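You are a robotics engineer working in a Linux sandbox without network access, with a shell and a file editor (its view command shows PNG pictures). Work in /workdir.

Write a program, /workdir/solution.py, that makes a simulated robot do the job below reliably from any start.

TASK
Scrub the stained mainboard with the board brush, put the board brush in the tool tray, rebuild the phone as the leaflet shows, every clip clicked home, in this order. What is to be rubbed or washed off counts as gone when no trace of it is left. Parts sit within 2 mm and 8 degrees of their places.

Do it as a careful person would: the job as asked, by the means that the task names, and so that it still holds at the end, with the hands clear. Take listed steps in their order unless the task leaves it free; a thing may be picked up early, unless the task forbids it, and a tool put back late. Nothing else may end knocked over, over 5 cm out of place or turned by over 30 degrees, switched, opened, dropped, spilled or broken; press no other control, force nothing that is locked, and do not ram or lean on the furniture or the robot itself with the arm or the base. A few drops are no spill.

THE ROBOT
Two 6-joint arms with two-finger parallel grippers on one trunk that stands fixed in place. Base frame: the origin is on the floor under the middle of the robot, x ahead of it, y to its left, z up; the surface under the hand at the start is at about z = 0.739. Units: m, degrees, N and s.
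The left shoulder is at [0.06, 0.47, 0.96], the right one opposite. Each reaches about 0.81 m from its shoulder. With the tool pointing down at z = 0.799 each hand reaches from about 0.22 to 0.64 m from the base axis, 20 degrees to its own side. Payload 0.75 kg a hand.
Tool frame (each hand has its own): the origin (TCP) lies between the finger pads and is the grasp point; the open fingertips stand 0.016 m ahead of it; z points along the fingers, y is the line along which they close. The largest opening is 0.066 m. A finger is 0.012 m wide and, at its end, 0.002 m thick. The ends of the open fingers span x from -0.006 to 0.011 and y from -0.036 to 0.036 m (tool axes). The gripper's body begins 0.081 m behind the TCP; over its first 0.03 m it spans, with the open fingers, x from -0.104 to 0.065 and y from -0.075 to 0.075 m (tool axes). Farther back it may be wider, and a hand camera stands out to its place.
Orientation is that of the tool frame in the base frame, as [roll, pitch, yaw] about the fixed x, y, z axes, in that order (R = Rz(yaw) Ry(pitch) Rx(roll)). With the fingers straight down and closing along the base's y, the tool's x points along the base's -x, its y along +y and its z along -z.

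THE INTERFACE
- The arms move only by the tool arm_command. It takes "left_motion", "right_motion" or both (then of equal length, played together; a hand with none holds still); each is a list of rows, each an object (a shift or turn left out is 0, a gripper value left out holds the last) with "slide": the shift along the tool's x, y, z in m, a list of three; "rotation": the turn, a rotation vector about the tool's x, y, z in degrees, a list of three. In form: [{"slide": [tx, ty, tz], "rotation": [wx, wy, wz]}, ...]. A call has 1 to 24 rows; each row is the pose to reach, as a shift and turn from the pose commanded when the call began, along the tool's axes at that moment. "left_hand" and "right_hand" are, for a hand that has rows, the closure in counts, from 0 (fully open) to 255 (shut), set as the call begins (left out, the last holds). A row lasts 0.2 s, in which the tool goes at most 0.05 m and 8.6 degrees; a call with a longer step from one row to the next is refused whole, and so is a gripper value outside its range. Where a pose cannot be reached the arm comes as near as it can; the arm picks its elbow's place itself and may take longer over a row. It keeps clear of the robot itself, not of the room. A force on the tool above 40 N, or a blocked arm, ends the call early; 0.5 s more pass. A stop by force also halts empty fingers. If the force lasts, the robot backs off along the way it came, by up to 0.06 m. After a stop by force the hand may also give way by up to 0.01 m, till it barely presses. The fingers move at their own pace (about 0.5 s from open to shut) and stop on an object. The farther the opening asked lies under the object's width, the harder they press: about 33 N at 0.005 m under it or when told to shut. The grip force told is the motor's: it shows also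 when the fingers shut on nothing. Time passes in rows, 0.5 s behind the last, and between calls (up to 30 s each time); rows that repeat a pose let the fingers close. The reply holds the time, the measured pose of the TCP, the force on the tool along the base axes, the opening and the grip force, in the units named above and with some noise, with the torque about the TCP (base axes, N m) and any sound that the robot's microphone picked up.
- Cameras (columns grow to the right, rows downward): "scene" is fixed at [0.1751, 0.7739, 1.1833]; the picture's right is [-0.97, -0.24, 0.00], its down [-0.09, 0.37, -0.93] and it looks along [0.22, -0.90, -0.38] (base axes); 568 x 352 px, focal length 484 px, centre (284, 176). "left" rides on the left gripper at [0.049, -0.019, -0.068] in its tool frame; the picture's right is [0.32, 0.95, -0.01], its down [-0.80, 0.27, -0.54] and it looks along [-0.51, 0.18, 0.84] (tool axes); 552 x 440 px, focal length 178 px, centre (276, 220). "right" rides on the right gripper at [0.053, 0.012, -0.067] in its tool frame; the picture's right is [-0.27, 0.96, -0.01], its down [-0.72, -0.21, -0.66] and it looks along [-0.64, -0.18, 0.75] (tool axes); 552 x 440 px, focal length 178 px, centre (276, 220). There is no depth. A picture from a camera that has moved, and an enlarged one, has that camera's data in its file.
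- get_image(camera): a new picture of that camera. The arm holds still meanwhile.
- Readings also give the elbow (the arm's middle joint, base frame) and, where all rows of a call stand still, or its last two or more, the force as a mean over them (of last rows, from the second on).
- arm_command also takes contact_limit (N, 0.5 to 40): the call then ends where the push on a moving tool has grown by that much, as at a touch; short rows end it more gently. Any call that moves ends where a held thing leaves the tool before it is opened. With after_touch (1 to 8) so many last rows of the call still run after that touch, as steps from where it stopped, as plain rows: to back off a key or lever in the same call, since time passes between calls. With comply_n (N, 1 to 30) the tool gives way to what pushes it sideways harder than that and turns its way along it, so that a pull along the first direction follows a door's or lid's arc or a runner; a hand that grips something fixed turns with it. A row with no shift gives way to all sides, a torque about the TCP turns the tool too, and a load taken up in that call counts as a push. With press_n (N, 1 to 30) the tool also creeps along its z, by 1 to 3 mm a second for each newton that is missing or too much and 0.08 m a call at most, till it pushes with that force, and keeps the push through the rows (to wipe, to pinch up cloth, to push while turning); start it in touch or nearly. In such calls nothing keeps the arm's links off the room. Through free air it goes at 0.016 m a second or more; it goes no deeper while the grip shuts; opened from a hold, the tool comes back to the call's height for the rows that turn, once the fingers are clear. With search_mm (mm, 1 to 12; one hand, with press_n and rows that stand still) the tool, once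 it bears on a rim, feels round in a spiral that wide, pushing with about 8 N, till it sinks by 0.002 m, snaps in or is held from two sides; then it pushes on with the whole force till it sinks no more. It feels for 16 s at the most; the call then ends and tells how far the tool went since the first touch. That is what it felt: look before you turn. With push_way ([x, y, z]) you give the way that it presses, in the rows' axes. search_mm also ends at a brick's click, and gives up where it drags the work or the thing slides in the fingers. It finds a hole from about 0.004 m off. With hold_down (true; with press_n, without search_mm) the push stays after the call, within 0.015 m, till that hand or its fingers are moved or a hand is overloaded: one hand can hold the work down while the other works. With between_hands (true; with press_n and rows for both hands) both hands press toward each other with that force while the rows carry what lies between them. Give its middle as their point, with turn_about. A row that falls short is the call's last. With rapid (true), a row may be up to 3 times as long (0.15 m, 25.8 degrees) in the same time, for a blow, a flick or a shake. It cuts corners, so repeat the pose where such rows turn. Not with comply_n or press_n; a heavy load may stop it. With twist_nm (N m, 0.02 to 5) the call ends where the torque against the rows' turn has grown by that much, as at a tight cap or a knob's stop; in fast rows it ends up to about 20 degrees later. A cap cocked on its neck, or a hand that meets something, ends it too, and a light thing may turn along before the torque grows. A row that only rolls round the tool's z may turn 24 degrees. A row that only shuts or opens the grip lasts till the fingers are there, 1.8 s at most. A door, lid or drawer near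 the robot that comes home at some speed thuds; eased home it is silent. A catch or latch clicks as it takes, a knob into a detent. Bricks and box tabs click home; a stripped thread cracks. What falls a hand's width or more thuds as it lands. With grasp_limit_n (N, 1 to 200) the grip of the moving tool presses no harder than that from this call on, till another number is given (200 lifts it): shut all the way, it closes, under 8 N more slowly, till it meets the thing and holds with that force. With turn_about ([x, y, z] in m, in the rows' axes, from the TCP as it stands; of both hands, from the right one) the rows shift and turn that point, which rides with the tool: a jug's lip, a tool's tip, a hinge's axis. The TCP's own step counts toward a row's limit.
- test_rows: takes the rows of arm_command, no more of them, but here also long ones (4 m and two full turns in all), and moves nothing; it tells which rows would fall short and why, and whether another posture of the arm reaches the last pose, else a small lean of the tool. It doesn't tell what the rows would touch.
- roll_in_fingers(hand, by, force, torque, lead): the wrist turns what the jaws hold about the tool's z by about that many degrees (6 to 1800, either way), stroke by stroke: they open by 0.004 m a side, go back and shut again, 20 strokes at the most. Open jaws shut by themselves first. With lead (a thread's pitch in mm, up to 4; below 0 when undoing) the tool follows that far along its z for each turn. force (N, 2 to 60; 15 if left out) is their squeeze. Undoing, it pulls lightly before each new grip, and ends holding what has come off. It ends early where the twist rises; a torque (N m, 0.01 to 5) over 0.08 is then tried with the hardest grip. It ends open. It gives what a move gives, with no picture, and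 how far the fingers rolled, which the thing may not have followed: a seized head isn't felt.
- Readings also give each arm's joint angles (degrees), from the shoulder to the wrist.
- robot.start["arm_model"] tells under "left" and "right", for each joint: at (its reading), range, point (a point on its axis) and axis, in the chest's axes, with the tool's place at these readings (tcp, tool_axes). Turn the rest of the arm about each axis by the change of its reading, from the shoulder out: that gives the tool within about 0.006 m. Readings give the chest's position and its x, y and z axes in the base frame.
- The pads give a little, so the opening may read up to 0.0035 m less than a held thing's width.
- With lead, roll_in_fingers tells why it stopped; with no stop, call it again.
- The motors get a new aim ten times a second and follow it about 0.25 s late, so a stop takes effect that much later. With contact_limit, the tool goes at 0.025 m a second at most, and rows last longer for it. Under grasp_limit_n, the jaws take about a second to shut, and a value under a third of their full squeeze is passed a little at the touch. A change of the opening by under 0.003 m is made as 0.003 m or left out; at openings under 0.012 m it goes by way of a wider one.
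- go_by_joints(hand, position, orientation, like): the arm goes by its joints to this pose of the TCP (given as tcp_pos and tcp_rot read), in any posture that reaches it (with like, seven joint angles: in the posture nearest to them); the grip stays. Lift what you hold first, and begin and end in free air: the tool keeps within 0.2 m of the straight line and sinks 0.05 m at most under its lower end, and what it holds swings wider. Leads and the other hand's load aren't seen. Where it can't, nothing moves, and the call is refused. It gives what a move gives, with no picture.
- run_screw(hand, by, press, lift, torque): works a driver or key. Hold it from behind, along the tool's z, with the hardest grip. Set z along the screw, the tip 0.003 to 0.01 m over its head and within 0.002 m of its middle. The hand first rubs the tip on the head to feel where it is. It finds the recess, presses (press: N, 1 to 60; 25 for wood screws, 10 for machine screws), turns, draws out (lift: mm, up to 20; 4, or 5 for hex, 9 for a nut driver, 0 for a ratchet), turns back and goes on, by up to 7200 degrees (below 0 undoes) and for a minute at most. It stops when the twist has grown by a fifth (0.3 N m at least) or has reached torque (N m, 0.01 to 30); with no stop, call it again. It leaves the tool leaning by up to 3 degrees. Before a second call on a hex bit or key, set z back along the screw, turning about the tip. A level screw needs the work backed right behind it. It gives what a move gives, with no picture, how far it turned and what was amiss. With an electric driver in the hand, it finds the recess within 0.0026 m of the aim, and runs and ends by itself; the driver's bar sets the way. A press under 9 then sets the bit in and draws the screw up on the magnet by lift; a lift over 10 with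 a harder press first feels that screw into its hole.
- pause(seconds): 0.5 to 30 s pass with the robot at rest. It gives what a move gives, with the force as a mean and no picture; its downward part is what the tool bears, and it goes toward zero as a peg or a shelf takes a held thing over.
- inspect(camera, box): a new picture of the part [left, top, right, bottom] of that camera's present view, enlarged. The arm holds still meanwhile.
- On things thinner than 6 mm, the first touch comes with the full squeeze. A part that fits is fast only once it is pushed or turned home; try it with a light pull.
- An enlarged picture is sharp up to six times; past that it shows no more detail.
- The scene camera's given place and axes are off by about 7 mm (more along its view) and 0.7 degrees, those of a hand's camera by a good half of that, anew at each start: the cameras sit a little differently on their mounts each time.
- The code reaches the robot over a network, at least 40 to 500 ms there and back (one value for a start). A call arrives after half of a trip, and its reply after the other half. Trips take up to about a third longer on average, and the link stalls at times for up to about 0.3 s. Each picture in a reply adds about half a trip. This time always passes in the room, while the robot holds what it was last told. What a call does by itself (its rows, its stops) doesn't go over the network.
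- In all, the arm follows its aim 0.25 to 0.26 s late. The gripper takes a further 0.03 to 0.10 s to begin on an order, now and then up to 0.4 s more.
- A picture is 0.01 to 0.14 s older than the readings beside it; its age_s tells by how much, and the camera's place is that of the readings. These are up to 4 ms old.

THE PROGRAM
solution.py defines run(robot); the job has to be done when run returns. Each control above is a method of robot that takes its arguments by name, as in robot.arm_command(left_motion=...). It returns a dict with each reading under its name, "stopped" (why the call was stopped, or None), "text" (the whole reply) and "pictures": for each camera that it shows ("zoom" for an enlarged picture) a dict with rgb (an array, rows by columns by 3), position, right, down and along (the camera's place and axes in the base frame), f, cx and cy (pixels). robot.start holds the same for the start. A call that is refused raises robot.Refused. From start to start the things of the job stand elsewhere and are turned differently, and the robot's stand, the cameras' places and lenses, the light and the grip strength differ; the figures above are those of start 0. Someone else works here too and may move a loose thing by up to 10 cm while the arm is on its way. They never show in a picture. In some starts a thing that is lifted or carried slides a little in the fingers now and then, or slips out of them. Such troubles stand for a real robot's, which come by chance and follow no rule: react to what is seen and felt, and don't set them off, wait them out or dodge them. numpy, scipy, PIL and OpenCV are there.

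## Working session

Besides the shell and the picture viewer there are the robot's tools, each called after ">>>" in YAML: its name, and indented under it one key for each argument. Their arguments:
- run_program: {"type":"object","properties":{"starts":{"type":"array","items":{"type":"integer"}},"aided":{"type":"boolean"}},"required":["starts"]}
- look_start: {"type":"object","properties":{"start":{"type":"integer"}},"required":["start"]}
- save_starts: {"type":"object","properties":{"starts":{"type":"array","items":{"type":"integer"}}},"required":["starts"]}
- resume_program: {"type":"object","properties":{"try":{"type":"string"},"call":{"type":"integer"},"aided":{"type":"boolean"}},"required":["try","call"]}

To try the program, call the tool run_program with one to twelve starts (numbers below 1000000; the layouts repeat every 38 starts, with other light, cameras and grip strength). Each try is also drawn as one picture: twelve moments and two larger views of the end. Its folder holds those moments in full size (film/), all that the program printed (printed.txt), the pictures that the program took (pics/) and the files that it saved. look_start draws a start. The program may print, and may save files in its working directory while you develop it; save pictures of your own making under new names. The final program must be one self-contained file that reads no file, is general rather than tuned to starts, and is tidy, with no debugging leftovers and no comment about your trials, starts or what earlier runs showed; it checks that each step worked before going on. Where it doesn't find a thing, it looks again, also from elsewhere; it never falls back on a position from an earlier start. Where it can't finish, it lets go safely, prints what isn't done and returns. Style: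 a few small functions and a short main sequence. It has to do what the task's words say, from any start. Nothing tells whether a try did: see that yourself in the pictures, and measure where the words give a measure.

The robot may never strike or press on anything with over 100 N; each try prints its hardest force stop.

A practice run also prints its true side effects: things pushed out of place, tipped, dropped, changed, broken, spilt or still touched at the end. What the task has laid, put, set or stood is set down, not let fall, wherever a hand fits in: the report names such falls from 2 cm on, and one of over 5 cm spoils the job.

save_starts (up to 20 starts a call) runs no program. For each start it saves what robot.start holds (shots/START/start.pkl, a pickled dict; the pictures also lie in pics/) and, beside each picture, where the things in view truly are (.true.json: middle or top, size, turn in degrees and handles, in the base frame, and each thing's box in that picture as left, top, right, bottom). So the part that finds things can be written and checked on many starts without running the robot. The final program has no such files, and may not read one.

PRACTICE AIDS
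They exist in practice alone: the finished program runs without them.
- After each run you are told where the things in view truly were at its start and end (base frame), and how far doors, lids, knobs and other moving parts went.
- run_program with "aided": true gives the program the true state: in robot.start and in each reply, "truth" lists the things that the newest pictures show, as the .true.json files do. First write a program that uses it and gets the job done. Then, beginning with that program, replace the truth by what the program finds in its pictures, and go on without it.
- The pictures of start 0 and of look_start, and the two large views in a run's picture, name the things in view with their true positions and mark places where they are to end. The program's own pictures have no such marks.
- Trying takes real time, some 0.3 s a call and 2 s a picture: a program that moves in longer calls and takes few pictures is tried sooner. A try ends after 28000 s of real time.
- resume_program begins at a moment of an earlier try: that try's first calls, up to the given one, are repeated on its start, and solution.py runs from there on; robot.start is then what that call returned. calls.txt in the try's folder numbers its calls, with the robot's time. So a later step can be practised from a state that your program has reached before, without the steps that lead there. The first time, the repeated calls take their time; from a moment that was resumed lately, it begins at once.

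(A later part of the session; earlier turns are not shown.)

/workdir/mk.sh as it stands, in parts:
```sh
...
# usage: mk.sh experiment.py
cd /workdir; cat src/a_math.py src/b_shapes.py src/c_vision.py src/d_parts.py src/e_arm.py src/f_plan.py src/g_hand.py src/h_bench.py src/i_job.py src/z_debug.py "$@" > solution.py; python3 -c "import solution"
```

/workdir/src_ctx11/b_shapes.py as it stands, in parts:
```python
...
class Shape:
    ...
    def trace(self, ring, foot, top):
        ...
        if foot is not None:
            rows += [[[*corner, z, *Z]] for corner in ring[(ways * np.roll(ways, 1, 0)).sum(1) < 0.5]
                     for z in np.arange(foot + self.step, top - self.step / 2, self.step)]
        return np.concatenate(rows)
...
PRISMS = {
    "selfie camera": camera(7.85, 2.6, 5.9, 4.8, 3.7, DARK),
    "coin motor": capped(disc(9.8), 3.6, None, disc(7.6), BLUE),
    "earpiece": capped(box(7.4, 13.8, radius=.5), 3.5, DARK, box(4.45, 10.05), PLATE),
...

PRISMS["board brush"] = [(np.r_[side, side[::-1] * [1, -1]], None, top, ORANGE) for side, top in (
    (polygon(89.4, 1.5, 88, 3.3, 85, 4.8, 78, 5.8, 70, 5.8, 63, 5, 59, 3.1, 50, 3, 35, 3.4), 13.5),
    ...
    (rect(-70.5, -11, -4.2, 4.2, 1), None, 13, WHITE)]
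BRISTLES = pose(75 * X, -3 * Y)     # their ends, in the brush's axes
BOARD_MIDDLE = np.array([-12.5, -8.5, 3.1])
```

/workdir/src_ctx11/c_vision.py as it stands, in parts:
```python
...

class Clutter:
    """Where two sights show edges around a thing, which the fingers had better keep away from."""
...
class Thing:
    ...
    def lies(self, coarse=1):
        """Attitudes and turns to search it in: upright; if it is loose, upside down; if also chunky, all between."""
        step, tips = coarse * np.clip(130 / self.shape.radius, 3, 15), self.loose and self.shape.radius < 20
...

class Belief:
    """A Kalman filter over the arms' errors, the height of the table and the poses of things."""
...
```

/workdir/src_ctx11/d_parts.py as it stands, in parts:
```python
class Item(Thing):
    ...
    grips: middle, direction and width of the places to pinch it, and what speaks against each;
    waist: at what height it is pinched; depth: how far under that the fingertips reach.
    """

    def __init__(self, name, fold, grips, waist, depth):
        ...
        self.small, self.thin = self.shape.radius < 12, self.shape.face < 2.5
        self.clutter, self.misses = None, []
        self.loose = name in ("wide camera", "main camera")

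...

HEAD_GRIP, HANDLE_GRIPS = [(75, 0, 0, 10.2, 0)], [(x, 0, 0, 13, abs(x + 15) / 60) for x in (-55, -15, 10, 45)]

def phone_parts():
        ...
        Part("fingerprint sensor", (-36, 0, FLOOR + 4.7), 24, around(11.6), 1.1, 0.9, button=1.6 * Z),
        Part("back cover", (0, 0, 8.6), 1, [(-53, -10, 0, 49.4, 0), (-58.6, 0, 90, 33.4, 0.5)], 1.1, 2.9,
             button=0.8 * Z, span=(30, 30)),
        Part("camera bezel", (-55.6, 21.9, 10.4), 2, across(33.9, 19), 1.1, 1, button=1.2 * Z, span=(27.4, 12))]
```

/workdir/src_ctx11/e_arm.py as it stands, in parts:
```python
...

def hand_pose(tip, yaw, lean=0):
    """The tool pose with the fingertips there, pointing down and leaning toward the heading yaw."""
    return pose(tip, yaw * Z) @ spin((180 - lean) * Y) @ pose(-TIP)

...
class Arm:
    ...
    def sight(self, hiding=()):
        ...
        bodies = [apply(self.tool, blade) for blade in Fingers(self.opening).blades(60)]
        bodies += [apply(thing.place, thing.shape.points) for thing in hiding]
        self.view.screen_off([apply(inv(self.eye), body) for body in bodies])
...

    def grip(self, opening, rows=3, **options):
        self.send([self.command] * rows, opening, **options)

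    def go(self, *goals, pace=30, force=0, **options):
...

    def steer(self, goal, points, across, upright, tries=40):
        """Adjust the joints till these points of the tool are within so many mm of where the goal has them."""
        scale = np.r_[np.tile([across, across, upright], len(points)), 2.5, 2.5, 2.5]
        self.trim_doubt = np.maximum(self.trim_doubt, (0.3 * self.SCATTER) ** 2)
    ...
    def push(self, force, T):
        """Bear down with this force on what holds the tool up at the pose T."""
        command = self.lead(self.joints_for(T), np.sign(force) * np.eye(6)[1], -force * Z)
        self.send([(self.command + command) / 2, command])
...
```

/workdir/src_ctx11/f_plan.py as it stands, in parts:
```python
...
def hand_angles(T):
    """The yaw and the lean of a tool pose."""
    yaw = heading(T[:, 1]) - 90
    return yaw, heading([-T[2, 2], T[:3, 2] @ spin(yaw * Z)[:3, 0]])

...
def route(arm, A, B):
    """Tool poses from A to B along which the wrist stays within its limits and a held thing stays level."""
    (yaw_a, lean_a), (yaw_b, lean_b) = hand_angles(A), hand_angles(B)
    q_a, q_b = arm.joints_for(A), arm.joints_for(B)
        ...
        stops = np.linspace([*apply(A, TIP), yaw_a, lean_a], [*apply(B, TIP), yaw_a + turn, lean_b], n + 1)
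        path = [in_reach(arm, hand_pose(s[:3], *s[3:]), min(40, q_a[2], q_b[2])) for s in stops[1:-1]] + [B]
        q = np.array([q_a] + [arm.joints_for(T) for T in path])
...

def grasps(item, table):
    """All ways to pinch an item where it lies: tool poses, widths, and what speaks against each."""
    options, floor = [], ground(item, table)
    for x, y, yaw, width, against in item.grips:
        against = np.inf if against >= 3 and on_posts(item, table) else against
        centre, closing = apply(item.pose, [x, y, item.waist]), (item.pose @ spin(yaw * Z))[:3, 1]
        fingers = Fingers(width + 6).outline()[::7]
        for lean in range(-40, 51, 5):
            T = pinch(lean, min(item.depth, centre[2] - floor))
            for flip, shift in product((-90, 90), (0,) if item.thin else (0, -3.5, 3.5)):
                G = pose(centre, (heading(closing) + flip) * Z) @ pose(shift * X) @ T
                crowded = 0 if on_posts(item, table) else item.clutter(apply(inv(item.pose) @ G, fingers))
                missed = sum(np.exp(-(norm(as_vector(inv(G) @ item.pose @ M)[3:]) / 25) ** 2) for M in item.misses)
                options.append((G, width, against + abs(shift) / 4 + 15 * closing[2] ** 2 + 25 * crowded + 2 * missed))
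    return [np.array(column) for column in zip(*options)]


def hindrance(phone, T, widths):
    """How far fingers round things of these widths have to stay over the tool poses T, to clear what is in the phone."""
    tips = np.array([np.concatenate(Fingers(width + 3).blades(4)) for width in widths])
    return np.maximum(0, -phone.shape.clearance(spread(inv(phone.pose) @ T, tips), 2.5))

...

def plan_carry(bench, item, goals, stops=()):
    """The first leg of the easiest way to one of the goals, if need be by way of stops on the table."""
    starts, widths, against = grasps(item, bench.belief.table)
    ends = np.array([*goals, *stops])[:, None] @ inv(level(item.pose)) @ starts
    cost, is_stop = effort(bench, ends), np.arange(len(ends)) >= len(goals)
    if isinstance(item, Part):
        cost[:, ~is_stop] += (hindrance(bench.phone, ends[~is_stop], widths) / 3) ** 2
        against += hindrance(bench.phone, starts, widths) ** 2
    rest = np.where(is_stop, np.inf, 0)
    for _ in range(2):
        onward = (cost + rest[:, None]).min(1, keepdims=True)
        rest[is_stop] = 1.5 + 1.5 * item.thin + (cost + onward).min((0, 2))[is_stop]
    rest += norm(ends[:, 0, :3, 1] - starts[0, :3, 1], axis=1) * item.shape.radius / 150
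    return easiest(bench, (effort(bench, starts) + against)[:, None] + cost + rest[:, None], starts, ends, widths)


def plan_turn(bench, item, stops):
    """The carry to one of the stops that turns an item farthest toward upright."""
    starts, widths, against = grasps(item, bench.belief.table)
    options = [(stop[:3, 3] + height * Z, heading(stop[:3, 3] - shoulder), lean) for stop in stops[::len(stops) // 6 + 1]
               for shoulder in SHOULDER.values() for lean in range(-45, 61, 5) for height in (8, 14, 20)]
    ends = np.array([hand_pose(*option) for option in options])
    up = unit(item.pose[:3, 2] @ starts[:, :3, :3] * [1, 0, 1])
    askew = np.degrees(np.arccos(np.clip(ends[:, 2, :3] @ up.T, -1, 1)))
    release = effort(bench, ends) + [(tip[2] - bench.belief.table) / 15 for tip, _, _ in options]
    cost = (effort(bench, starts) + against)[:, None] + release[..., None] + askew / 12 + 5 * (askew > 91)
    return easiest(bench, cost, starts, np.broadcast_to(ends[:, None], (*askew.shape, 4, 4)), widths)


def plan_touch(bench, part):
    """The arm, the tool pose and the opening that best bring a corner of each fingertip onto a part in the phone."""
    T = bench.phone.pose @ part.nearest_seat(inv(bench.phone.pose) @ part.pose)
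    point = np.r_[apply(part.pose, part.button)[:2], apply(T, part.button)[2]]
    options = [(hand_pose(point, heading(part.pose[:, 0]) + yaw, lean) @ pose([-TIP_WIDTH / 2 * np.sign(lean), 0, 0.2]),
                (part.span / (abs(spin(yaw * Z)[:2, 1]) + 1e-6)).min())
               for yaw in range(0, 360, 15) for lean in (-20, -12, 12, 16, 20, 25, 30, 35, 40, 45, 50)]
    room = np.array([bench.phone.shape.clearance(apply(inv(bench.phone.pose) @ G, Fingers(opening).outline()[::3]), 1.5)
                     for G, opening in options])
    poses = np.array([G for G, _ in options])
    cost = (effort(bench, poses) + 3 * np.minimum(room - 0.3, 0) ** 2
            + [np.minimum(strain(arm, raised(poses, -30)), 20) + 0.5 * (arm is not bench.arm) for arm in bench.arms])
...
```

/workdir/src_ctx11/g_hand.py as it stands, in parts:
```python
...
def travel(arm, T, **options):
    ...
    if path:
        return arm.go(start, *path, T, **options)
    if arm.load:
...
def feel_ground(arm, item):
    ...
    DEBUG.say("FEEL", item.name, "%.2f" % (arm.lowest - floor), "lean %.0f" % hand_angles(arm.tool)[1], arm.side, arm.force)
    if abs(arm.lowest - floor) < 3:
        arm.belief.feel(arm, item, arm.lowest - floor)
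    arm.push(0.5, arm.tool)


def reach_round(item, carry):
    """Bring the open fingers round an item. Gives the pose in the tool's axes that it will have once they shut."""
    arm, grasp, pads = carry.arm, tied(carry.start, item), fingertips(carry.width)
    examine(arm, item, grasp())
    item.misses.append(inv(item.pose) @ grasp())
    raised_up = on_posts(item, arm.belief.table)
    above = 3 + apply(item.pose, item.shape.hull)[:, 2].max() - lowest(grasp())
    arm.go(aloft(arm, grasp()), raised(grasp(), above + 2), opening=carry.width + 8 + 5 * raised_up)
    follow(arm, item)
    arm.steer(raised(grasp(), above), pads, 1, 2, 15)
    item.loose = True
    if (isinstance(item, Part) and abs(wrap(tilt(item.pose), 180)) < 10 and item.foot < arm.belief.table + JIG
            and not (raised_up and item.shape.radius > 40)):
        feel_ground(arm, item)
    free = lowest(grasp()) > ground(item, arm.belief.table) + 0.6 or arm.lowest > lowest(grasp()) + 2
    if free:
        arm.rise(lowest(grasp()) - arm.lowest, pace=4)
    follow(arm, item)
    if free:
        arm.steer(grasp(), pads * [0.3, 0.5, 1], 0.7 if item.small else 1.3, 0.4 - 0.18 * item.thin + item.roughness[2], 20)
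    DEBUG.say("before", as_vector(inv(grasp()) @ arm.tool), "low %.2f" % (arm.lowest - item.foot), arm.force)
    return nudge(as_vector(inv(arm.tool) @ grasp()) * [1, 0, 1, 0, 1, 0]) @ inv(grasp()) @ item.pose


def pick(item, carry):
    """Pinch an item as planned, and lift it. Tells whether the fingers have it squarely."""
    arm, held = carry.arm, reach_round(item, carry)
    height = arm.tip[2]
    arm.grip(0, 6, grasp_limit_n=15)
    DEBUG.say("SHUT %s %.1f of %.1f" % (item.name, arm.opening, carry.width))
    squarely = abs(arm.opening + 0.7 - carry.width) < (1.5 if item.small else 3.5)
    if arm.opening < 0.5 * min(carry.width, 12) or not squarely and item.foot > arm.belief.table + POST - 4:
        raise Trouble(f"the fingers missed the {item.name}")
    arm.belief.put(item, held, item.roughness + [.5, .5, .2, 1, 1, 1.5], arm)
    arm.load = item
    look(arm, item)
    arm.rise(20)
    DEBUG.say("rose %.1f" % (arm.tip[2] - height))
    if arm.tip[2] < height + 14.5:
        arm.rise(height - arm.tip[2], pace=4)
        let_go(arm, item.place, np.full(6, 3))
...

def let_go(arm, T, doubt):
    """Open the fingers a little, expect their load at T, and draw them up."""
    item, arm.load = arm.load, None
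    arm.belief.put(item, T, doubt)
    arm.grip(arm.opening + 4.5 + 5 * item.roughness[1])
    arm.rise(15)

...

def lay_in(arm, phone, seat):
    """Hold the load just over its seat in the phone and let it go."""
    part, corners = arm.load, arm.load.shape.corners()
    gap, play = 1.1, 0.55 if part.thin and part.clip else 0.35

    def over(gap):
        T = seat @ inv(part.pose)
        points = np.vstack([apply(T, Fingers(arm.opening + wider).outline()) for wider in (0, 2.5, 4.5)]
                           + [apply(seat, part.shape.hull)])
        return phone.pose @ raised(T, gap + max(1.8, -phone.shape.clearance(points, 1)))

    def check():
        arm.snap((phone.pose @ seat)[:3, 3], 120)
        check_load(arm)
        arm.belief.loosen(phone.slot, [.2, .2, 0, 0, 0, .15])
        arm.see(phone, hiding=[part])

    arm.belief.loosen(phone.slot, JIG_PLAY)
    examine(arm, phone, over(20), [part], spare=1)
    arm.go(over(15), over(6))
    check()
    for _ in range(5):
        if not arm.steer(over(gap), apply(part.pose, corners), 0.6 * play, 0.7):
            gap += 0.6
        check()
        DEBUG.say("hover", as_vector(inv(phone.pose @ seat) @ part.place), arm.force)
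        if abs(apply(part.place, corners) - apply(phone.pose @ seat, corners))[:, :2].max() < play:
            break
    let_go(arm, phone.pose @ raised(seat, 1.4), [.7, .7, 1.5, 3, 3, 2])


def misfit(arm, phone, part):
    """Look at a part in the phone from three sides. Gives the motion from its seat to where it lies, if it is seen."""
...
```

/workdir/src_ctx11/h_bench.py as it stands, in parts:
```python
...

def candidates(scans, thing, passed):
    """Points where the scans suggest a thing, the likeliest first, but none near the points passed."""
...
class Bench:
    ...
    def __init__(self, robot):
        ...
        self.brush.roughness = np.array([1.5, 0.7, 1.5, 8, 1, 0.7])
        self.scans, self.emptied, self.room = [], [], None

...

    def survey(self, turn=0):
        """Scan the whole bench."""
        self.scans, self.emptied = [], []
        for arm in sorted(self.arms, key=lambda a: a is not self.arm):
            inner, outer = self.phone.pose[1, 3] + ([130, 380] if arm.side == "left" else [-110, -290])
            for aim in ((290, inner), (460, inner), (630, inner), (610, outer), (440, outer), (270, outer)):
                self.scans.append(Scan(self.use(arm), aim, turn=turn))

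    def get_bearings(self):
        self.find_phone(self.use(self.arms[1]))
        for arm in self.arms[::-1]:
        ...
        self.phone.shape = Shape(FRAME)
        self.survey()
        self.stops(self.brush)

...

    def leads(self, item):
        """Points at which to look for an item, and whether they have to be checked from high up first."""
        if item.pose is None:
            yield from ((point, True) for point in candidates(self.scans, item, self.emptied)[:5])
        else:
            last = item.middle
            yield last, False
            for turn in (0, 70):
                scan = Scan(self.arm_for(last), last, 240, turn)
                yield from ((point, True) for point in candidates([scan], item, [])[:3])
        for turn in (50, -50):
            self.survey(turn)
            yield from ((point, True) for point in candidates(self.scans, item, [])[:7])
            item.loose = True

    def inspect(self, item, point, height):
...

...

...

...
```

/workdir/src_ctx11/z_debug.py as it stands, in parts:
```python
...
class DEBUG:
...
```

View /workdir/v/a.png

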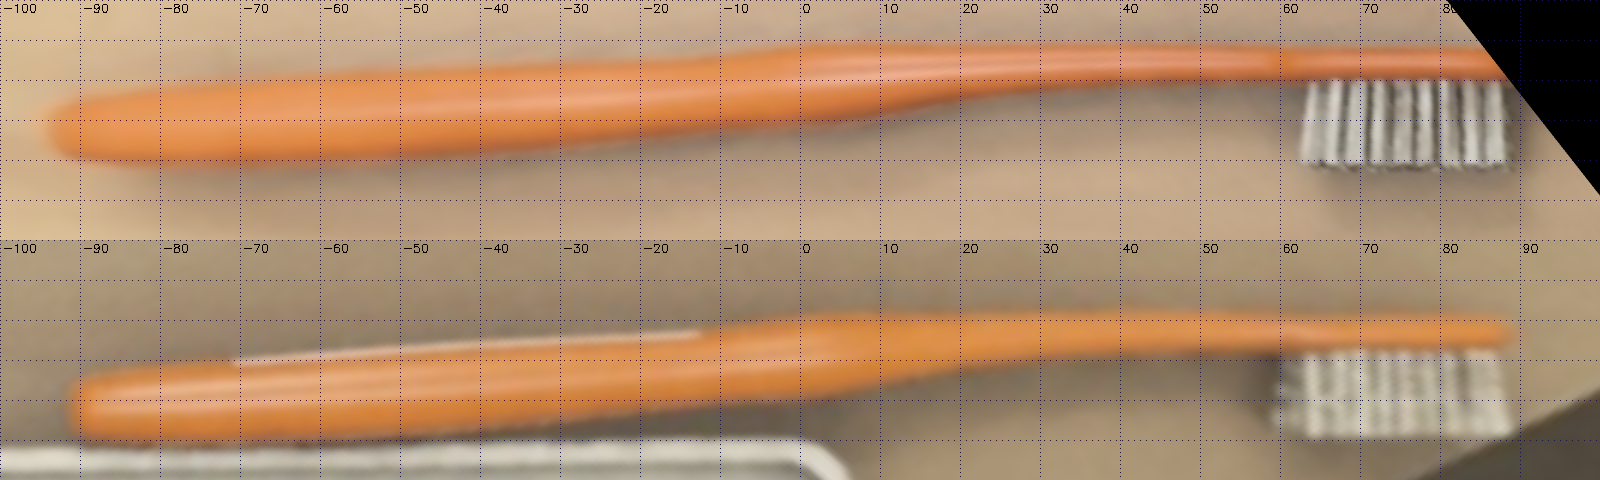

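```bash
cd /workdir; cat > /tmp/e1.py <<'E'
from ed import *
# ---- arm
sub('e_arm','''def hand_pose(tip, yaw, lean=0):
    """The tool pose with the fingertips there, pointing down and leaning toward the heading yaw."""
    return pose(tip, yaw * Z) @ spin((180 - lean) * Y) @ pose(-TIP)''','''def hand_pose(tip, yaw, lean=0, bank=0):
    """The tool pose with the fingertips there, pointing down, leaning toward the heading yaw and banked about it."""
    return pose(tip, yaw * Z) @ spin(bank * X) @ spin((180 - lean) * Y) @ pose(-TIP)''')
sub('e_arm','''        bodies += [apply(thing.place, thing.shape.points) for thing in hiding]''','''        bodies += [apply(thing.place, thing.shape.hull + np.sign(thing.shape.hull) * [2.5, 2.5, 0]) for thing in hiding]''')
sub('e_arm','''    def grip(self, opening, rows=3, **options):
        self.send([self.command] * rows, opening, **options)
''','''    def bearing(self, q, force):
        """The command under which the joints stay at these angles while the fingertips bear down with a force."""
        return self.lead(q, np.sign(force) * np.eye(6)[1], -force * Z)

    def grip(self, opening, rows=3, force=0, **options):
        self.send([self.bearing(self.q, force)] * rows, opening, **options)
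''')
sub('e_arm','''        command = self.lead(self.joints_for(T), np.sign(force) * np.eye(6)[1], -force * Z)''','''        command = self.bearing(self.joints_for(T), force)''')
sub('e_arm','''    def steer(self, goal, points, across, upright, tries=40):''','''    def steer(self, goal, points, across, upright, tries, turn=2.5):''')
sub('e_arm','''len(points)), 2.5, 2.5, 2.5]''','''len(points)), turn, turn, 2.5]''')
# ---- plan
sub('f_plan','''    """The yaw and the lean of a tool pose."""
    yaw = heading(T[:, 1]) - 90
    return yaw, heading([-T[2, 2], T[:3, 2] @ spin(yaw * Z)[:3, 0]])''','''    """The yaw, the lean and the bank of a tool pose."""
    return heading(T[:, 1]) - 90, heading(-T[2, [2, 0]]), np.degrees(np.arcsin(T[2, 1]))''')
cut('f_plan','''    (yaw_a, lean_a), (yaw_b, lean_b) = hand''','''        path = [in_reach''','''    (yaw_a, *tilts_a), (yaw_b, *tilts_b) = hand_angles(A), hand_angles(B)
    q_a, q_b = arm.joints_for(A), arm.joints_for(B)
    turn = wrap(yaw_b - yaw_a)
    for turn in (turn, turn - np.copysign(360, turn)):
        a, b = np.r_[apply(A, TIP), yaw_a, tilts_a], np.r_[apply(B, TIP), yaw_a + turn, tilts_b]
        stops = np.linspace(a, b, int(max(norm((b - a)[:3]) / 29, norm((b - a)[3:]) / 6.3)) + 2)
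''')
cut('f_plan','def grasps(','def hindrance','''def grasps(item, table):
    """All ways to pinch an item where it lies: tool poses, widths, and what speaks against each, anywhere and here."""
    options, floor, raised_up = [], ground(item, table), on_posts(item, table)
    for x, y, yaw, width, against in item.grips:
        centre, closing = apply(item.pose, [x, y, item.waist]), (item.pose @ spin(yaw * Z))[:3, 1]
        fingers = Fingers(width + 6).outline()[::7]
        for lean in range(-40, 51, 5):
            T = pinch(lean, min(item.depth, centre[2] - floor))
            for flip, shift in product((-90, 90), (0,) if item.thin else (0, -3.5, 3.5)):
                G = pose(centre, (heading(closing) + flip) * Z) @ pose(shift * X) @ T
                crowded = 1e3 * (against >= 3) if raised_up else 25 * item.clutter(apply(inv(item.pose) @ G, fingers))
                missed = sum(np.exp(-(norm(as_vector(inv(G) @ item.pose @ M)[3:]) / 25) ** 2) for M in item.misses)
                options.append((G, width, against + abs(shift) / 4, 15 * closing[2] ** 2 + crowded + 2 * missed))
    return [np.array(column) for column in zip(*options)]


''')
cut('f_plan','def plan_carry','def plan_touch','''def plan_carry(bench, item, goals, stops=()):
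    """The first leg of the easiest way to one of the goals, if need be by way of stops on the table."""
    starts, widths, against, here = grasps(item, bench.belief.table)
    ends = np.array([*goals, *stops])[:, None] @ inv(level(item.pose)) @ starts
    cost, is_stop = effort(bench, ends), np.arange(len(ends)) >= len(goals)
    cost[:, ~is_stop] += (hindrance(bench.phone, ends[~is_stop], widths) / 3) ** 2
    here += hindrance(bench.phone, starts, widths) ** 2
    rest = np.where(is_stop, np.inf, 0)
    for _ in range(2):
        onward = (cost + rest[:, None]).min(1, keepdims=True) + against
        rest[is_stop] = 1.5 + 1.5 * item.thin + 2 * item.stops_made + (cost + onward).min((0, 2))[is_stop]
    rest += norm(ends[:, 0, :3, 1] - starts[0, :3, 1], axis=1) * item.shape.radius / 150
    return easiest(bench, (effort(bench, starts) + against + here)[:, None] + cost + rest[:, None], starts, ends, widths)


def plan_turn(bench, item, stops):
    """The carry to one of the stops that turns an item farthest toward upright."""
    starts, widths, against, here = grasps(item, bench.belief.table)
    here += hindrance(bench.phone, starts, widths) ** 2
    options = [(stop[:3, 3] + height * Z, heading(stop[:3, 3] - shoulder), lean) for stop in stops[::len(stops) // 6 + 1]
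               for shoulder in SHOULDER.values() for lean in range(-45, 61, 5) for height in (8, 14, 20)]
    ends = np.array([hand_pose(*option) for option in options])
    up = unit(item.pose[:3, 2] @ starts[:, :3, :3] * [1, 0, 1])
    askew = np.degrees(np.arccos(np.clip(ends[:, 2, :3] @ up.T, -1, 1)))
    release = effort(bench, ends) + [(tip[2] - bench.belief.table) / 15 for tip, _, _ in options]
    cost = (effort(bench, starts) + against + here)[:, None] + release[..., None] + askew / 12 + 5 * (askew > 91)
    return easiest(bench, cost, starts, np.broadcast_to(ends[:, None], (*askew.shape, 4, 4)), widths)


def plan_leg(bench, item, goals):
    """The next carry on an item's way to one of the goals, and whether it is the last."""
    if item.roll:
        return plan_carry(bench, item, raised(bench.stops(item), 4) @ spin(-55 * np.sign(item.roll) * X)), False
    if tilt(item.pose) > (12 if item.shape.radius < 25 else 50):
        return plan_turn(bench, item, bench.stops(item)), False
    if tilt(item.pose) > 12:
        return plan_carry(bench, item, bench.stops(item)), False
    carry = plan_carry(bench, item, goals)
    if carry.cost > 3 + 2 * item.stops_made:
        carry = plan_carry(bench, item, goals, bench.stops(item))
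    item.stops_made += carry.goal >= len(goals)
    return carry, carry.goal < len(goals)


''')
sub('f_plan','''    tips = np.array([np.concatenate(Fingers(width + 3).blades(4)) for width in widths])
    return np.maximum(0, -phone.shape.clearance(spread(inv(phone.pose) @ T, tips), 2.5))''','''    tips = spread(inv(phone.pose) @ T, np.array([np.concatenate(Fingers(width + 3).blades(4)) for width in widths]))
    near, over = (abs(tips[..., :2]) < [80, 40]).all(-1).any(-1), np.zeros(T.shape[:-2])
    over[near] = np.maximum(0, -phone.shape.clearance(tips[near], 2.5))
    return over''')
# ---- shapes
sub('b_shapes','camera(7.85, 2.6, 5.9, 4.8, 3.7, DARK)','camera(7.72, 2.6, 5.8, 4.7, 3.64, DARK)')
sub('b_shapes','capped(disc(9.8), 3.6, None, disc(7.6), BLUE)','capped(disc(9.68), 3.55, None, disc(7.5), BLUE)')
cut('b_shapes','PRISMS["board brush"] =','BRISTLES = ','''BRUSH_PLAN = [np.r_[side, side[::-1] * [1, -1]] for side in (
    polygon(89.4, 1.5, 88, 3.3, 85, 4.8, 78, 5.8, 70, 5.8, 63, 5, 59, 3.1, 50, 3, 35, 3.4),
    polygon(35, 3.4, 20, 4.5, 12, 5.8, 4, 6.6, -12, 5.8, -30, 6.7),
    polygon(-30, 6.7, -47, 7.3, -60, 7.1, -75, 6.4, -85, 5, -89.3, 2.2))]
BRUSH_PROFILE = polygon(-89.4, 6.5, -85, 7.9, -70, 9.8, -50, 11.4, -11, 13.4, 2, 15.2, 45, 15.9, 80, 15.3, 89.4, 14,
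                        89.4, 12, 85, 11, 45, 11.2, 30, 10.2, 15, 8, 3, 5.3, -12, 4.7, -50, .9, -70, -.2, -85, 0,
                        -89.4, 2) - [0, 9]
BRUSH_SIDES = {     # by how far it has rolled
    0: [(part, None, top, ORANGE) for part, top in zip(BRUSH_PLAN, (13.5, 10.6, 7.6))]
    + [(rect(-70.5, -11, -4.2, 4.2, 1), None, 13, WHITE)],
    180: [(part, None, 6, ORANGE) for part in BRUSH_PLAN] + [(rect(64, 88, -4.5, 4.5, 3), None, 14, PLATE)],
    **{90 * side: [(BRUSH_PROFILE * [1, -side], None, 7.5, ORANGE), (rect(64, 88, -9, 2) * [1, -side], None, 10, PLATE)]
       for side in (-1, 1)}}
PRISMS["board brush"] = BRUSH_SIDES[0]
''')
sub('b_shapes','''            rows += [[[*corner, z, *Z]] for corner in ring[(ways * np.roll(ways, 1, 0)).sum(1) < 0.5]
''','''            rows += [[[*corner, z, *Z]] for corner in ring[::1 + len(ring) // 20]
''')
# ---- parts
sub('d_parts','''    waist: at what height it is pinched; depth: how far under that the fingertips reach.
    """
''','''    waist: at what height it is pinched; depth: how far under that the fingertips reach;
    sides: shapes of their own for a thing that looks quite different once it has rolled over.
    """
''')
sub('d_parts','''        self.clutter, self.misses = None, []
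''','''        self.sides, self.roll = {0: self.shape}, 0
        self.clutter, self.misses, self.stops_made = None, [], 0
''')
sub('d_parts','span=(27.4, 12)','span=(30.4, 15.4)')
sub('d_parts','(0, 0, 8.6), 1,','(0, 0, 8.3), 1,')
sub('d_parts','button=0.8 * Z, span=(30, 30)','button=1.5 * Z, span=(30, 30)')
sub('d_parts','[(x, 0, 0, 13, abs(x + 15) / 60) for x in (-55, -15, 10, 45)]','[(x, 0, 0, 12, abs(x + 15) / 60) for x in (-55, -15, 10, 45)]')
# ---- vision
cut('c_vision','''        """Attitudes and turns to search it in''','class Belief','''        """Attitudes and turns to search it in: upright; if it is loose, upside down; if also short, all between."""
        step, size = coarse * np.clip(130 / self.shape.radius, 3, 15), self.shape.radius if self.loose else np.inf
        return ([(spin(lean * X), np.arange(0, 360 / self.fold, step)) for lean in (0, 180)[:1 + (size < 50)]]
                + [(spin(lean * X) @ spin(side * Z), np.arange(0, 360, step)) for lean in (28, 55, 90, 125, 152)
                   for side in np.arange(0, 360 / self.fold, 45 if self.fold == 4 else 90) if size < 25])


''')
sub('c_vision','''class Clutter:''','''def changes(before, after, plane, half, radius):
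    """Points of a square of a plane at which two sights of it differ by something of this radius, the plainest first."""
    (then, shown_then), (now, shown) = (top_view(view, inv(eye) @ plane, half, 1) for view, eye in (before, after))
    then, now, near = np.log(then), np.log(now), np.ones((3, 3))
    now -= np.median((now - then)[shown & shown_then], 0)
    change = np.max([np.maximum(a - cv2.dilate(b, near), cv2.erode(b, near) - a) for a, b in ((now, then), (then, now))], (0, 3))
    merit = cv2.GaussianBlur((change.clip(0.08, 0.4) - 0.08) * (shown & shown_then), (0, 0), radius / 2.5)
    peaks = np.argwhere((merit == cv2.dilate(merit, np.ones(2 * [int(2 * radius)]))) & (merit > 0.01))
    DEBUG.changes(then, now, change, merit, peaks)
    return [apply(plane, [x, y, 0]) for y, x in peaks[np.argsort(-merit[tuple(peaks.T)])] + (1 - len(merit)) / 2]


class Clutter:''')
# ---- hand
sub('g_hand','''        return arm.go(start, *path, T, **options)''','''        return arm.go(start, *path, T, pace=16 if arm.load else 30, **options)''')
sub('g_hand','''    if abs(arm.lowest - floor) < 3:
        arm.belief.feel(arm, item, arm.lowest - floor)
    arm.push(0.5, arm.tool)
''','''    if (-3 if floor < arm.belief.table + JIG else -1.2) < arm.lowest - floor < 3:
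        arm.belief.feel(arm, item, arm.lowest - floor)
    arm.push(0.5, arm.tool)
''')
cut('g_hand','def reach_round','def let_go','''def reach_round(item, carry):
    """Bring the open fingers round an item. Gives the pose in the tool's axes that it will have once they shut."""
    arm, grasp, pads = carry.arm, tied(carry.start, item), fingertips(carry.width)
    examine(arm, item, grasp())
    item.misses.append(inv(item.pose) @ grasp())
    raised_up, in_phone = on_posts(item, arm.belief.table), item.foot > arm.belief.table + JIG + 1.5
    above = 3 + apply(item.pose, item.shape.hull)[:, 2].max() - lowest(grasp())
    arm.go(aloft(arm, grasp()), raised(grasp(), above + 2), opening=carry.width + 8 + 5 * raised_up - 3 * in_phone)
    follow(arm, item)
    arm.steer(raised(grasp(), above), pads, 1, 2, 15, turn=0.6 if item.thin else 2.5)
    item.loose = True
    if (isinstance(item, Part) and abs(wrap(tilt(item.pose), 180)) < 150 / max(15, item.shape.radius)
            and (item.thin or not in_phone) and not (raised_up and item.shape.radius > 40)):
        feel_ground(arm, item)
    free = lowest(grasp()) > ground(item, arm.belief.table) + 0.6 or abs(arm.lowest - lowest(grasp())) > 1.5
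    if free:
        arm.rise(lowest(grasp()) - arm.lowest, pace=4)
    follow(arm, item)
    if free:
        arm.steer(grasp(), pads * [0.3, 0.5, 1], 0.7 if item.small else 1.3, 0.4 - 0.18 * item.thin + item.roughness[2], 20)
    DEBUG.say("before", as_vector(inv(grasp()) @ arm.tool), "low %.2f" % (arm.lowest - item.foot), arm.force)
    return nudge(as_vector(inv(arm.tool) @ grasp()) * [1, 0, 1, 0, 1, 0]) @ inv(grasp()) @ item.pose


def pick(item, carry):
    """Pinch an item as planned, and lift it. Tells whether the fingers have it squarely."""
    arm, held = carry.arm, reach_round(item, carry)
    height = arm.tip[2]
    arm.grip(0, 6, force=3 * (arm.lowest < ground(item, arm.belief.table) + 0.5), grasp_limit_n=15)
    DEBUG.say("SHUT %s %.1f of %.1f" % (item.name, arm.opening, carry.width))
    squarely = abs(arm.opening + 0.7 - carry.width) < (1.5 if item.small else 3.5)
    if arm.opening < 0.5 * min(carry.width, 12) or not squarely and item.foot > arm.belief.table + POST - 4:
        raise Trouble(f"the fingers missed the {item.name}")
    arm.belief.put(item, held, item.roughness + [.5, .5, .2, 1, 1, 1.5], arm)
    arm.load = item
    look(arm, item)
    arm.rise(20)
    DEBUG.say("rose %.1f" % (arm.tip[2] - height))
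    if arm.tip[2] < height + 14.5:
        arm.rise(height - arm.tip[2], pace=4)
        let_go(arm, item.place, np.full(6, 3))
        raise Trouble(f"the {item.name} does not come away freely")
    item.misses.clear()
    return squarely


def check_load(arm):
    """Measure how the load sits in the fingers, where it may have slid."""
    item, before, slide = arm.load, arm.load.pose, np.array([3, 3, 3, 12, 12, 4])
    arm.snap(item.middle, 2 * item.shape.radius + 22)
    (T, _, S), view = arm.belief.expect(arm, item), arm.sight()[0]
    still = fit(view, item.shape, T, S + np.diag(0.04 * slide) ** 2)[0]
    slid = max(fit(view, item.shape, T, S + np.diag(slide) ** 2, hint)[0] for hint in arm.hints(item, 9))
    DEBUG.say("  load %.2f %.2f" % (still, slid))
    for share in (1,) if slid > max(0.4, still + 0.12) else (0.04, 0.2, 1):
        arm.belief.loosen(item.slot, share * slide)
        if arm.see(item, 0.18, within=9 * (share == 1)):
            break
    else:
        raise Trouble(f"the {item.name} is not to be seen in the fingers")
    if tilt(inv(before) @ item.pose) > 22:
        raise Trouble(f"the {item.name} has swung round in the fingers")


''')
sub('g_hand','''    """Open the fingers a little, expect their load at T, and draw them up."""
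    item, arm.load = arm.load, None
    arm.belief.put(item, T, doubt)
    arm.grip(arm.opening + 4.5 + 5 * item.roughness[1])
''','''    """Open the fingers a little, expect their load at T, and draw them away: sideways first, if one is under it."""
    item, arm.load = arm.load, None
    arm.belief.put(item, T, doubt)
    arm.grip(arm.opening + 4.5 + 5 * item.roughness[1])
    if abs(hand_angles(arm.tool)[2]) > 30:
        arm.go(pose(-25 * unit(arm.tool[:3, 2] * [1, 1, 0]) + 3 * Z) @ arm.tool, pace=4)
''')
cut('g_hand','def lay_in','def misfit','''def lay_in(arm, phone, seat):
    """Hold the load just over its seat in the phone and let it go."""
    part, corners = arm.load, arm.load.shape.corners()
    gap, play = 1.5, 0.7 if part.thin and part.clip else 0.5

    def over(gap):
        T = seat @ inv(part.pose)
        points = np.vstack([apply(T, Fingers(arm.opening + wider).outline()) for wider in (0, 2.5, 4.5)]
                           + [apply(seat, part.shape.hull)])
        return phone.pose @ raised(T, gap + max(1.8, -phone.shape.clearance(points, 1)))

    def check():
        arm.snap((phone.pose @ seat)[:3, 3], 120)
        check_load(arm)
        arm.belief.loosen(phone.slot, [.2, .2, 0, 0, 0, .15])
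        arm.see(phone, hiding=[part])

    arm.belief.loosen(phone.slot, JIG_PLAY)
    examine(arm, phone, over(20), [part], spare=1)
    arm.go(over(15), over(6))
    check()
    for _ in range(3):
        if not arm.steer(over(gap), apply(part.pose, corners), 0.6 * play, 0.9, 25):
            gap += 0.6
        check()
        DEBUG.say("hover", as_vector(inv(phone.pose @ seat) @ part.place), arm.force)
        if abs(apply(part.place, corners) - apply(phone.pose @ seat, corners))[:, :2].max() < play:
            break
    let_go(arm, phone.pose @ raised(seat, 1.4), [.7, .7, 1.5, 3, 3, 2])


''')
# ---- bench
sub('h_bench','''def candidates(''','''class Watch:
    """A sight of the table all along the way of a carry, to tell by later where a thing has got to."""

    def __init__(self, item, carry):
        self.item, self.arm, self.origin = item, carry.arm, item.middle
        self.ends = np.array([item.middle, apply(carry.end, TIP)])
        self.ends[:, 2] = carry.arm.belief.table + POST
        self.before = self.look()

    def look(self):
        arm, middle, way = self.arm, self.ends.mean(0), self.ends[1] - self.ends[0]
        travel(arm, overlook(arm, middle, 260, wrap(heading(middle - SHOULDER[arm.side]) + 90 - heading(way), 180)), opening=66)
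        arm.snap()
        for point in np.linspace(*self.ends, 1 + round(norm(way) / 150)):
            arm.snap(point, 280)
        return arm.sight()

    def changes(self):
        """Points at which something has come or gone, the thing's old place last."""
        radius, after = self.item.shape.radius, self.look()
        DEBUG.watch(self, after)
        points = changes(self.before, after, pose(self.ends.mean(0)), np.ptp(self.ends, axis=0).max() / 2 + 160, radius)
        return sorted(points[:4], key=lambda point: norm((point - self.origin)[:2]) < 3 + radius / 2)


def candidates(''')
sub('h_bench','''        self.scans, self.emptied, self.room = [], [], None''','''        self.brush.sides = {roll: Shape(prisms) for roll, prisms in BRUSH_SIDES.items()}
        self.scans, self.emptied, self.room, self.watch = [], [], None, None''')
cut('h_bench','    def survey(self, turn=0):','    def get_bearings','''    def survey(self, turn=0):
        """Scans of the whole bench."""
        scans = []
        for arm in sorted(self.arms, key=lambda a: a is not self.arm):
            inner, outer = self.phone.pose[1, 3] + ([130, 380] if arm.side == "left" else [-110, -290])
            for aim in ((290, inner), (460, inner), (630, inner), (610, outer), (440, outer), (270, outer)):
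                scans.append(Scan(self.use(arm), aim, turn=turn))
        return scans

''')
sub('h_bench','''        self.survey()
''','''        self.scans = self.survey()
''')
cut('h_bench','    def leads(','    def find_tool_tray','''    def leads(self, item):
        """Where to look for an item: points, the score that it takes there, and whether to look from high up first."""
        if item.pose is None:
            yield from ((point, 1.1, True) for point in candidates(self.scans, item, self.emptied)[:5])
        else:
            last = item.middle
            yield last, 1.1, False
            if self.watch and self.watch.item is item:
                self.use(self.watch.arm)
                yield from ((point, 0.8, False) for point in self.watch.changes())
            for turn in (0, 70):
                scan = Scan(self.arm_for(last), last, 240, turn)
                yield from ((point, 1.1, True) for point in candidates([scan], item, [])[:3])
        item.loose = True
        for turn in (25, -25):
            yield from ((point, 1.1, True) for point in candidates(self.survey(turn), item, [])[:7])

    def inspect(self, item, point, height, within):
        """Look at a point from two sides. Gives the score and the pose of the item there, and the sights."""
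        arm, sights = self.arm_for(point), []
        for side in (-17, 17):
            travel(arm, viewpoint(arm, overlook(arm, point, height), point, side), opening=66)
            arm.snap(point, 2 * item.shape.radius + 65)
            sights.append(arm.sight())
        results = []
        for roll in item.sides if item.loose else [0]:
            item.shape = item.sides[roll]
            results.append((*recognise(item, sights, point, within), roll))
        score, T, item.roll = max(results, key=first)
        item.shape = item.sides[item.roll]
        DEBUG.inspected(self, item, point, height, score, T, sights)
        doubtful = item.small and score > 0.8 and (score < 1.2 or tilt(T) > 20) and within > 12
        rivals = [part for part in self.parts if doubtful and part.small and part is not item]
        if not -8 < T[2, 3] - self.belief.table < 40 or any(recognise(rival, sights, T[:3, 3], 3)[0] > score for rival in rivals):
            score = 0
        return score * (item.loose or tilt(T) < 25), T, sights

    def locate(self, item):
        """Find an item and measure how it lies."""
        for point, least, doubtful in self.leads(item):
            for height in [280] * doubtful + [45 + item.shape.radius]:
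                score, T, sights = self.inspect(item, point, height, 20 if least > 1 else 5 + item.shape.radius / 3)
                point = apply(T, item.shape.face * Z)
                if score < (0.85 if height == 280 else least):
                    break
            else:
                flat = tilt(T) < 20 and np.ptp(apply(T, item.shape.corners())[:, 2]) < 1 + item.shape.radius / 20
                self.belief.put(item, level(T) if flat else T, [1.5, 1.5, 1.5, *[0.2 if flat else 3] * 2, 2])
                item.clutter = Clutter(item, sights)
                self.emptied.append(point)
                return
        raise Lost(f"the {item.name} is nowhere to be seen")

''')
cut('h_bench','''            bare &= survey.shown''','    def cells','''            bare = np.uint8(bare & survey.shown & ((features(survey.image)[..., 2:] ** 2).sum(2) < 0.3))
            if item.pose is not None and apply(item.pose, item.shape.corners())[:, 2].max() < self.belief.table + 3:
                own = apply(item.pose, item.shape.corners() + 11 * np.sign(item.shape.corners()))
                cv2.fillPoly(bare, [np.int32(apply(self.grid, own)[:, :2])], 1)
            self.room = 3 * cv2.distanceTransform(bare, cv2.DIST_L2, 3)
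            DEBUG.room(survey.image, self.room)
        random = np.random.default_rng(len(self.emptied))
        spots = random.uniform([230, -260, self.belief.table], [self.phone.pose[0, 3] + 30, 260, self.belief.table], (1500, 3))
        places = np.array([pose(spot, yaw * Z) for spot in spots[self.room[self.cells(spots, self.room)] > 22]
                           for yaw in np.arange(random.uniform(0, 15), 360 / item.fold, 15)])
        room = self.room[self.cells(spread(places, item.shape.hull[::4]), self.room)].min(1)
        return random.permutation(places[room >= np.clip(np.sort(room)[-min(len(room), 120)], 3, 20)])[:240]

''')
# ---- job
cut('i_job','''        if tilt(item.pose) > 12:''','''        if carry.arm is None''','''        carry, direct = plan_leg(bench, item, goals)
''')
sub('i_job','''        bench.use(carry.arm)
        if pick''','''        bench.use(carry.arm)
        bench.watch = Watch(item, carry)
        if pick''')
sub('z_debug','''    @classmethod
    def tpose''','''    @classmethod
    def watch(c, w, after):
        t = c.truth.get(w.item.name)
        c.keep('watch', c.calls, w.item.name, [(v.ids, v.screens, e) for v, e in (w.before, after)], w.ends, w.origin, t)

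    @classmethod
    def changes(c, then, now, change, merit, peaks):
        im = [np.uint8((np.exp(a[..., ::-1]) - 12).clip(0, 255)) for a in (then, now)] + [np.uint8(np.dstack([(change * 500).clip(0, 255)] * 3))]
        order = peaks[np.argsort(-merit[tuple(peaks.T)])][:5]
        for k, (y, x) in enumerate(order): cv2.putText(im[2], '%d %.2f' % (k, merit[y, x]), (int(x) + 8, int(y)), 0, .45, (0, 255, 255))
        cv2.imwrite('change%d.png' % c.calls, np.hstack(im)); c.say('CHANGES', merit[tuple(order.T)] * 100)

    @classmethod
    def tpose''')
sub('z_debug',"""c.say('INSPECT', c.n, item.name, 'h%d' % height,""","""c.say('INSPECT', c.n, item.name + (' roll %d' % item.roll if item.roll else ''), 'h%d' % height,""")
sub('z_debug',"bench.arm.side, bench.arm.q, 'inspect')","bench.arm.side, bench.arm.q, 'inspect', t, c.truth.get('phone frame'), bench.phone.pose, bench.belief.table)")
E
python3 /tmp/e1.py && ./rs.sh x 0 && python3 names.py; grep -n "hand_angles" src/*.py | grep -v "^src/z_"
```

```text
src/f_plan.py:10:def hand_angles(T):
src/f_plan.py:60:    (yaw_a, *tilts_a), (yaw_b, *tilts_b) = hand_angles(A), hand_angles(B)
src/g_hand.py:70:    DEBUG.say("FEEL", item.name, "%.2f" % (arm.lowest - floor), "lean %.0f" % hand_angles(arm.tool)[1], arm.side, arm.force)
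src/g_hand.py:145:    if abs(hand_angles(arm.tool)[2]) > 30:
src/g_hand.py:257:    DEBUG.say("press", np.round(hand_angles(T)), (arm.tip - apply(T, TIP)) @ spin(hand_angles(T)[0] * Z)[:3, :3], *out)
src/i_job.py:15:        DEBUG.say("plan", item.name, carry.arm.side, "direct" if direct else "STOP", np.round(hand_angles(carry.start)),
src/i_job.py:16:                  np.round(hand_angles(carry.end)), carry.width, "cost %.1f" % carry.cost)
```

```bash
cd /workdir; cat > /tmp/e2.py <<'E'
from ed import *
sub('f_plan','for x, y, yaw, width, against in item.grips:','for x, y, yaw, width, against in HANDLE_GRIPS[1:3] if item.roll else item.grips:')
sub('h_bench','''((point, 0.8, False) for point in self.watch.changes())''','''[(self.landing(self.arm.eye[:3, 3], point), 0.8, False) for point in self.watch.changes()]''')
sub('h_bench','''    def leads(self, item):''','''    def landing(self, eye, point):
        """Where a small thing that an eye sees in line with a point lies: on the jig, or else down by the trays."""
        high, low = (eye + (point - eye) * (self.belief.table + height - eye[2]) / (point - eye)[2]
                     for height in (JIG + 7, TRAY + 2))
        return high if (abs(apply(inv(self.phone.pose), high)[:2]) < [97, 55]).all() else low

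    def leads(self, item):''')
sub('z_debug',"""                    r = getattr(robot, name)(**k); c.calls += 1
""","""                    if getattr(c, 'time', 0) > getattr(c, 'cap', 4600): raise KeyError('TIME CAP')
                    r = getattr(robot, name)(**k); c.calls += 1
""")
E
python3 /tmp/e2.py; cat > x13.py <<'E'

START=int((re.findall(r'start(\d+)',os.getcwd()) or [0])[-1])
def attempt(b,f,*a):
    try: return persist(b,f,*a)
    except (Lost,*MISHAPS) as e: say("FAILED",a[0].name,e);recover(b)
def twist(b,p):
    b.locate(p);c=plan_carry(b,p,[p.pose]);arm=b.use(c.arm);reach_round(p,c)
    arm.grip(0,6,force=3,grasp_limit_n=200);say('TW shut',arm.opening,c.width,*rel(p.name),b.clicks);T=arm.tool;o=arm.tip
    for a in (5,10,18,0):
        arm.go(pose(o,a*Z)@pose(-o)@T,pace=3,force=3);arm.snap();say('TW',a,as_vector(arm.tool@inv(T))[5].round(1),arm.opening,*rel(p.name),DEBUG.truth['phone frame']['yaw'],b.clicks)
    arm.grip(arm.opening+6);arm.rise(15)
def late(b):
    for k in (5,10,11,12,13):
        p=b.parts[k];DEBUG.checkpoint((b,k+2),'%d %s cpu %d'%(k+2,p.name,time.process_time()));attempt(b,install,p);say('END',p.name,*DEBUG.rel(p.name))
    if START%2: twist(b,p)
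def fetch(b,p,goals):
    b.locate(p);return take(b,p,goals)
def drops(b):
    rnd=np.random.default_rng(START)
    def no_survey(turn=0): raise Lost('no survey')
    b.survey=no_survey
    order=[b.parts[k] for k in np.roll([0,11,1,13,2,7,9,6],START)]
    if START%2: order=[b.brush]+order
    for p in order:
        goals=[b.phone.pose@s for s in p.seats] if p is not b.brush else None
        if p is b.brush:
            b.locate(p);goals=[raised(p.pose,20)]
        for cycle in range(3):
            c=attempt(b,fetch,p,goals)
            if c is None:
                t=DEBUG.truth[p.name];b.inspect(p,np.array(t['centre'])*1000+b.phone.pose[:3,3]-tpose('phone frame')[:3,3],45+p.shape.radius,8);break
            arm=c.arm;say('HOLDS',p.name,'tilt',DEBUG.truth[p.name]['tilt'])
            path=route(arm,aloft(arm,arm.tool),aloft(arm,c.end));T=path[rnd.integers(len(path))];o=apply(T,TIP)
            y,l,_=hand_angles(T)
            T=hand_pose(o,y,l,rnd.choice([-50,50])) if p is b.brush else hand_pose(o,y,l+rnd.uniform(-25,25),rnd.uniform(-25,25))
            try:
                travel(arm,in_reach(arm,T,30));arm.load=None;b.belief.put(p,raised(p.place,b.belief.table+TRAY-p.foot),np.full(6,10))
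                arm.go(pose(np.r_[rnd.normal(size=2)*8,4])@arm.tool,opening=arm.opening+8);arm.rise(15)
            except Trouble as e: say('TROUBLE',e);recover(b)
            arm.snap();t=DEBUG.truth[p.name];say('DROPPED',p.name,np.round(np.array(t['centre'][:2])*1000-o[:2]),*rel(p.name))
            p.stops_made=0
        else:
            try: b.locate(p)
            except (Lost,*MISHAPS) as e: say('FAILED',p.name,e)
def main(robot):
    DEBUG.cap=1500
    b=Bench(robot);b.get_bearings()
    (late if START<1000 else drops)(b)
E
./rs.sh x 0 99 x13.py; python3 names.py; cat > t36.py <<'E'
"""plans from checkpoints"""
from off import *
import sys,time
class A: load=1
for s in sys.argv[2:]:
    b=ck('040_start'+s,int(sys.argv[1]));truth=DEBUG.truth;b.arm=A
    new=phone_parts();p=new[int(sys.argv[1])-2];p.pose=true_pose(b,truth,p.name);p.clutter=lambda P:0
    t=time.time();st=b.stops(p);c,d=plan_leg(b,p,[b.phone.pose@x for x in p.seats])
    print(s,p.name,len(st),d,c.arm and (c.arm.side,np.round(hand_angles(c.start)),np.round(hand_angles(c.end)),np.round(apply(c.end,TIP))),c.width,round(c.cost,1),'%.1fs'%(time.time()-t))
E
timeout 100 python3 -u t36.py 14 112 80 81 90 97 76 96
```

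```text
112 back cover 14 False ('right', array([83., 15.,  0.]), array([80., 15.,  0.]), array([307.,  65., 745.])) 49.4 4.4 0.1s
80 back cover 162 False ('right', array([-2., 30.,  0.]), array([40., 30.,  0.]), array([361., 106., 739.])) 33.4 8.4 0.2s
81 back cover 7 True ('right', array([-210.,   20.,    0.]), array([42., 20.,  0.]), array([496., -20., 775.])) 33.4 3.3 0.1s
90 back cover 0 True None 0 inf 0.1s
97 back cover 0 True None 0 inf 0.1s
76 back cover 19 True ('right', array([-109.,  -10.,    0.]), array([-219.,  -10.,    0.]), array([429., -48., 767.])) 49.4 1.9 0.1s
96 back cover 0 True ('right', array([-91., -15.,   0.]), array([-208.,  -15.,    0.]), array([423.,   5., 758.])) 49.4 3.7 0.2s
```

```bash
cd /workdir; cat > /tmp/e3.py <<'E'
from ed import *
cut('h_bench','''        room = self.room[self.cells(spread(places''','    def cells','''        room = np.sqrt(self.room[self.cells(spread(places, item.shape.hull[::4]), self.room)].clip(0, 20)).mean(1)
        return random.permutation(places[room >= np.sort(room)[-100:][0]])[:240]

''')
E
python3 /tmp/e3.py; ./rs.sh x 0 99 x13.py; timeout 100 python3 -u t36.py 14 112 80 81 90 97 76 96;  timeout 100 python3 -u t36.py 12 112 80 81 90; timeout 100 python3 -u - <<'E'
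from off import *
import time
for s,ns in ((79,(21,36)),(87,(36,43,)),(89,(22,37,))):
    L,P,F=views('040_start%d'%s)
    it=Item("board brush", 1, HEAD_GRIP, 11, 5);it.loose=True
    for n in ns:
        f=F[n];S=[(mkview(P,i,sc),e) for i,sc,e in zip(f[3],f[4],f[5])];o=[]
        for r,pr in BRUSH_SIDES.items():
            it.shape=Shape(pr);sc,T=recognise(it,S,f[6],20);o.append('%d: %.2f z%.0f t%.0f'%(r,sc,T[2,3]-P[f[3][0][0]][11],tilt(T)))
        print(s,n,*o,sep=' | ')
E
```

```text
112 back cover 100 False ('right', array([83., 15.,  0.]), array([82., 15.,  0.]), array([319.,  82., 745.])) 49.4 4.4 0.1s
80 back cover 100 False ('right', array([-2., 30.,  0.]), array([38., 30.,  0.]), array([363., 119., 739.])) 33.4 8.5 0.2s
81 back cover 100 True ('right', array([-210.,   20.,    0.]), array([42., 20.,  0.]), array([496., -20., 775.])) 33.4 3.3 0.2s
90 back cover 100 False ('right', array([ 0., 10.,  0.]), array([-25.,  10.,   0.]), array([382., -42., 737.])) 33.4 7.0 0.1s
97 back cover 100 False ('right', array([-3., 25.,  0.]), array([-4., 25.,  0.]), array([345.,  56., 731.])) 33.4 7.2 0.1s
76 back cover 100 True ('right', array([-109.,  -10.,    0.]), array([-219.,  -10.,    0.]), array([429., -48., 767.])) 49.4 1.9 0.1s
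96 back cover 100 True ('right', array([-91., -15.,   0.]), array([-208.,  -15.,    0.]), array([423.,   5., 758.])) 49.4 3.7 0.2s
112 board shield 240 False ('right', array([-2., 10.,  0.]), array([62., 10.,  0.]), array([303.,  77., 746.])) 32.4 3.9 0.2s
80 board shield 240 False ('right', array([-25., -25.,   0.]), array([-146.,  -25.,    0.]), array([380.,  92., 740.])) 32.4 6.0 0.2s
81 board shield 240 True ('right', array([-17.,  15.,   0.]), array([43., 15.,  0.]), array([505., -36., 774.])) 32.4 1.0 0.1s
90 board shield 240 True ('right', array([ 28., -20.,   0.]), array([-163.,  -20.,    0.]), array([528., -30., 765.])) 32.4 1.7 0.1s
79 | 21 | 0: 1.39 z-0 t2 | 180: 1.11 z2 t6 | -90: 1.02 z-9 t33 | 90: 0.97 z-34 t36
79 | 36 | 0: 1.07 z-6 t34 | 180: 1.10 z0 t14 | -90: 1.02 z-23 t18 | 90: 1.39 z2 t8
87 | 36 | 0: 1.36 z-0 t1 | 180: 1.06 z3 t6 | -90: 0.96 z-34 t14 | 90: 1.00 z-14 t19
87 | 43 | 0: 1.05 z-19 t12 | 180: 0.65 z55 t38 | -90: 0.63 z46 t46 | 90: 1.09 z15 t71
89 | 22 | 0: 1.28 z-0 t8 | 180: 1.03 z3 t29 | -90: 0.94 z-8 t30 | 90: 0.70 z-78 t35
89 | 37 | 0: 1.06 z-14 t13 | 180: 1.06 z-15 t48 | -90: 1.18 z-5 t13 | 90: 1.03 z-13 t37
```

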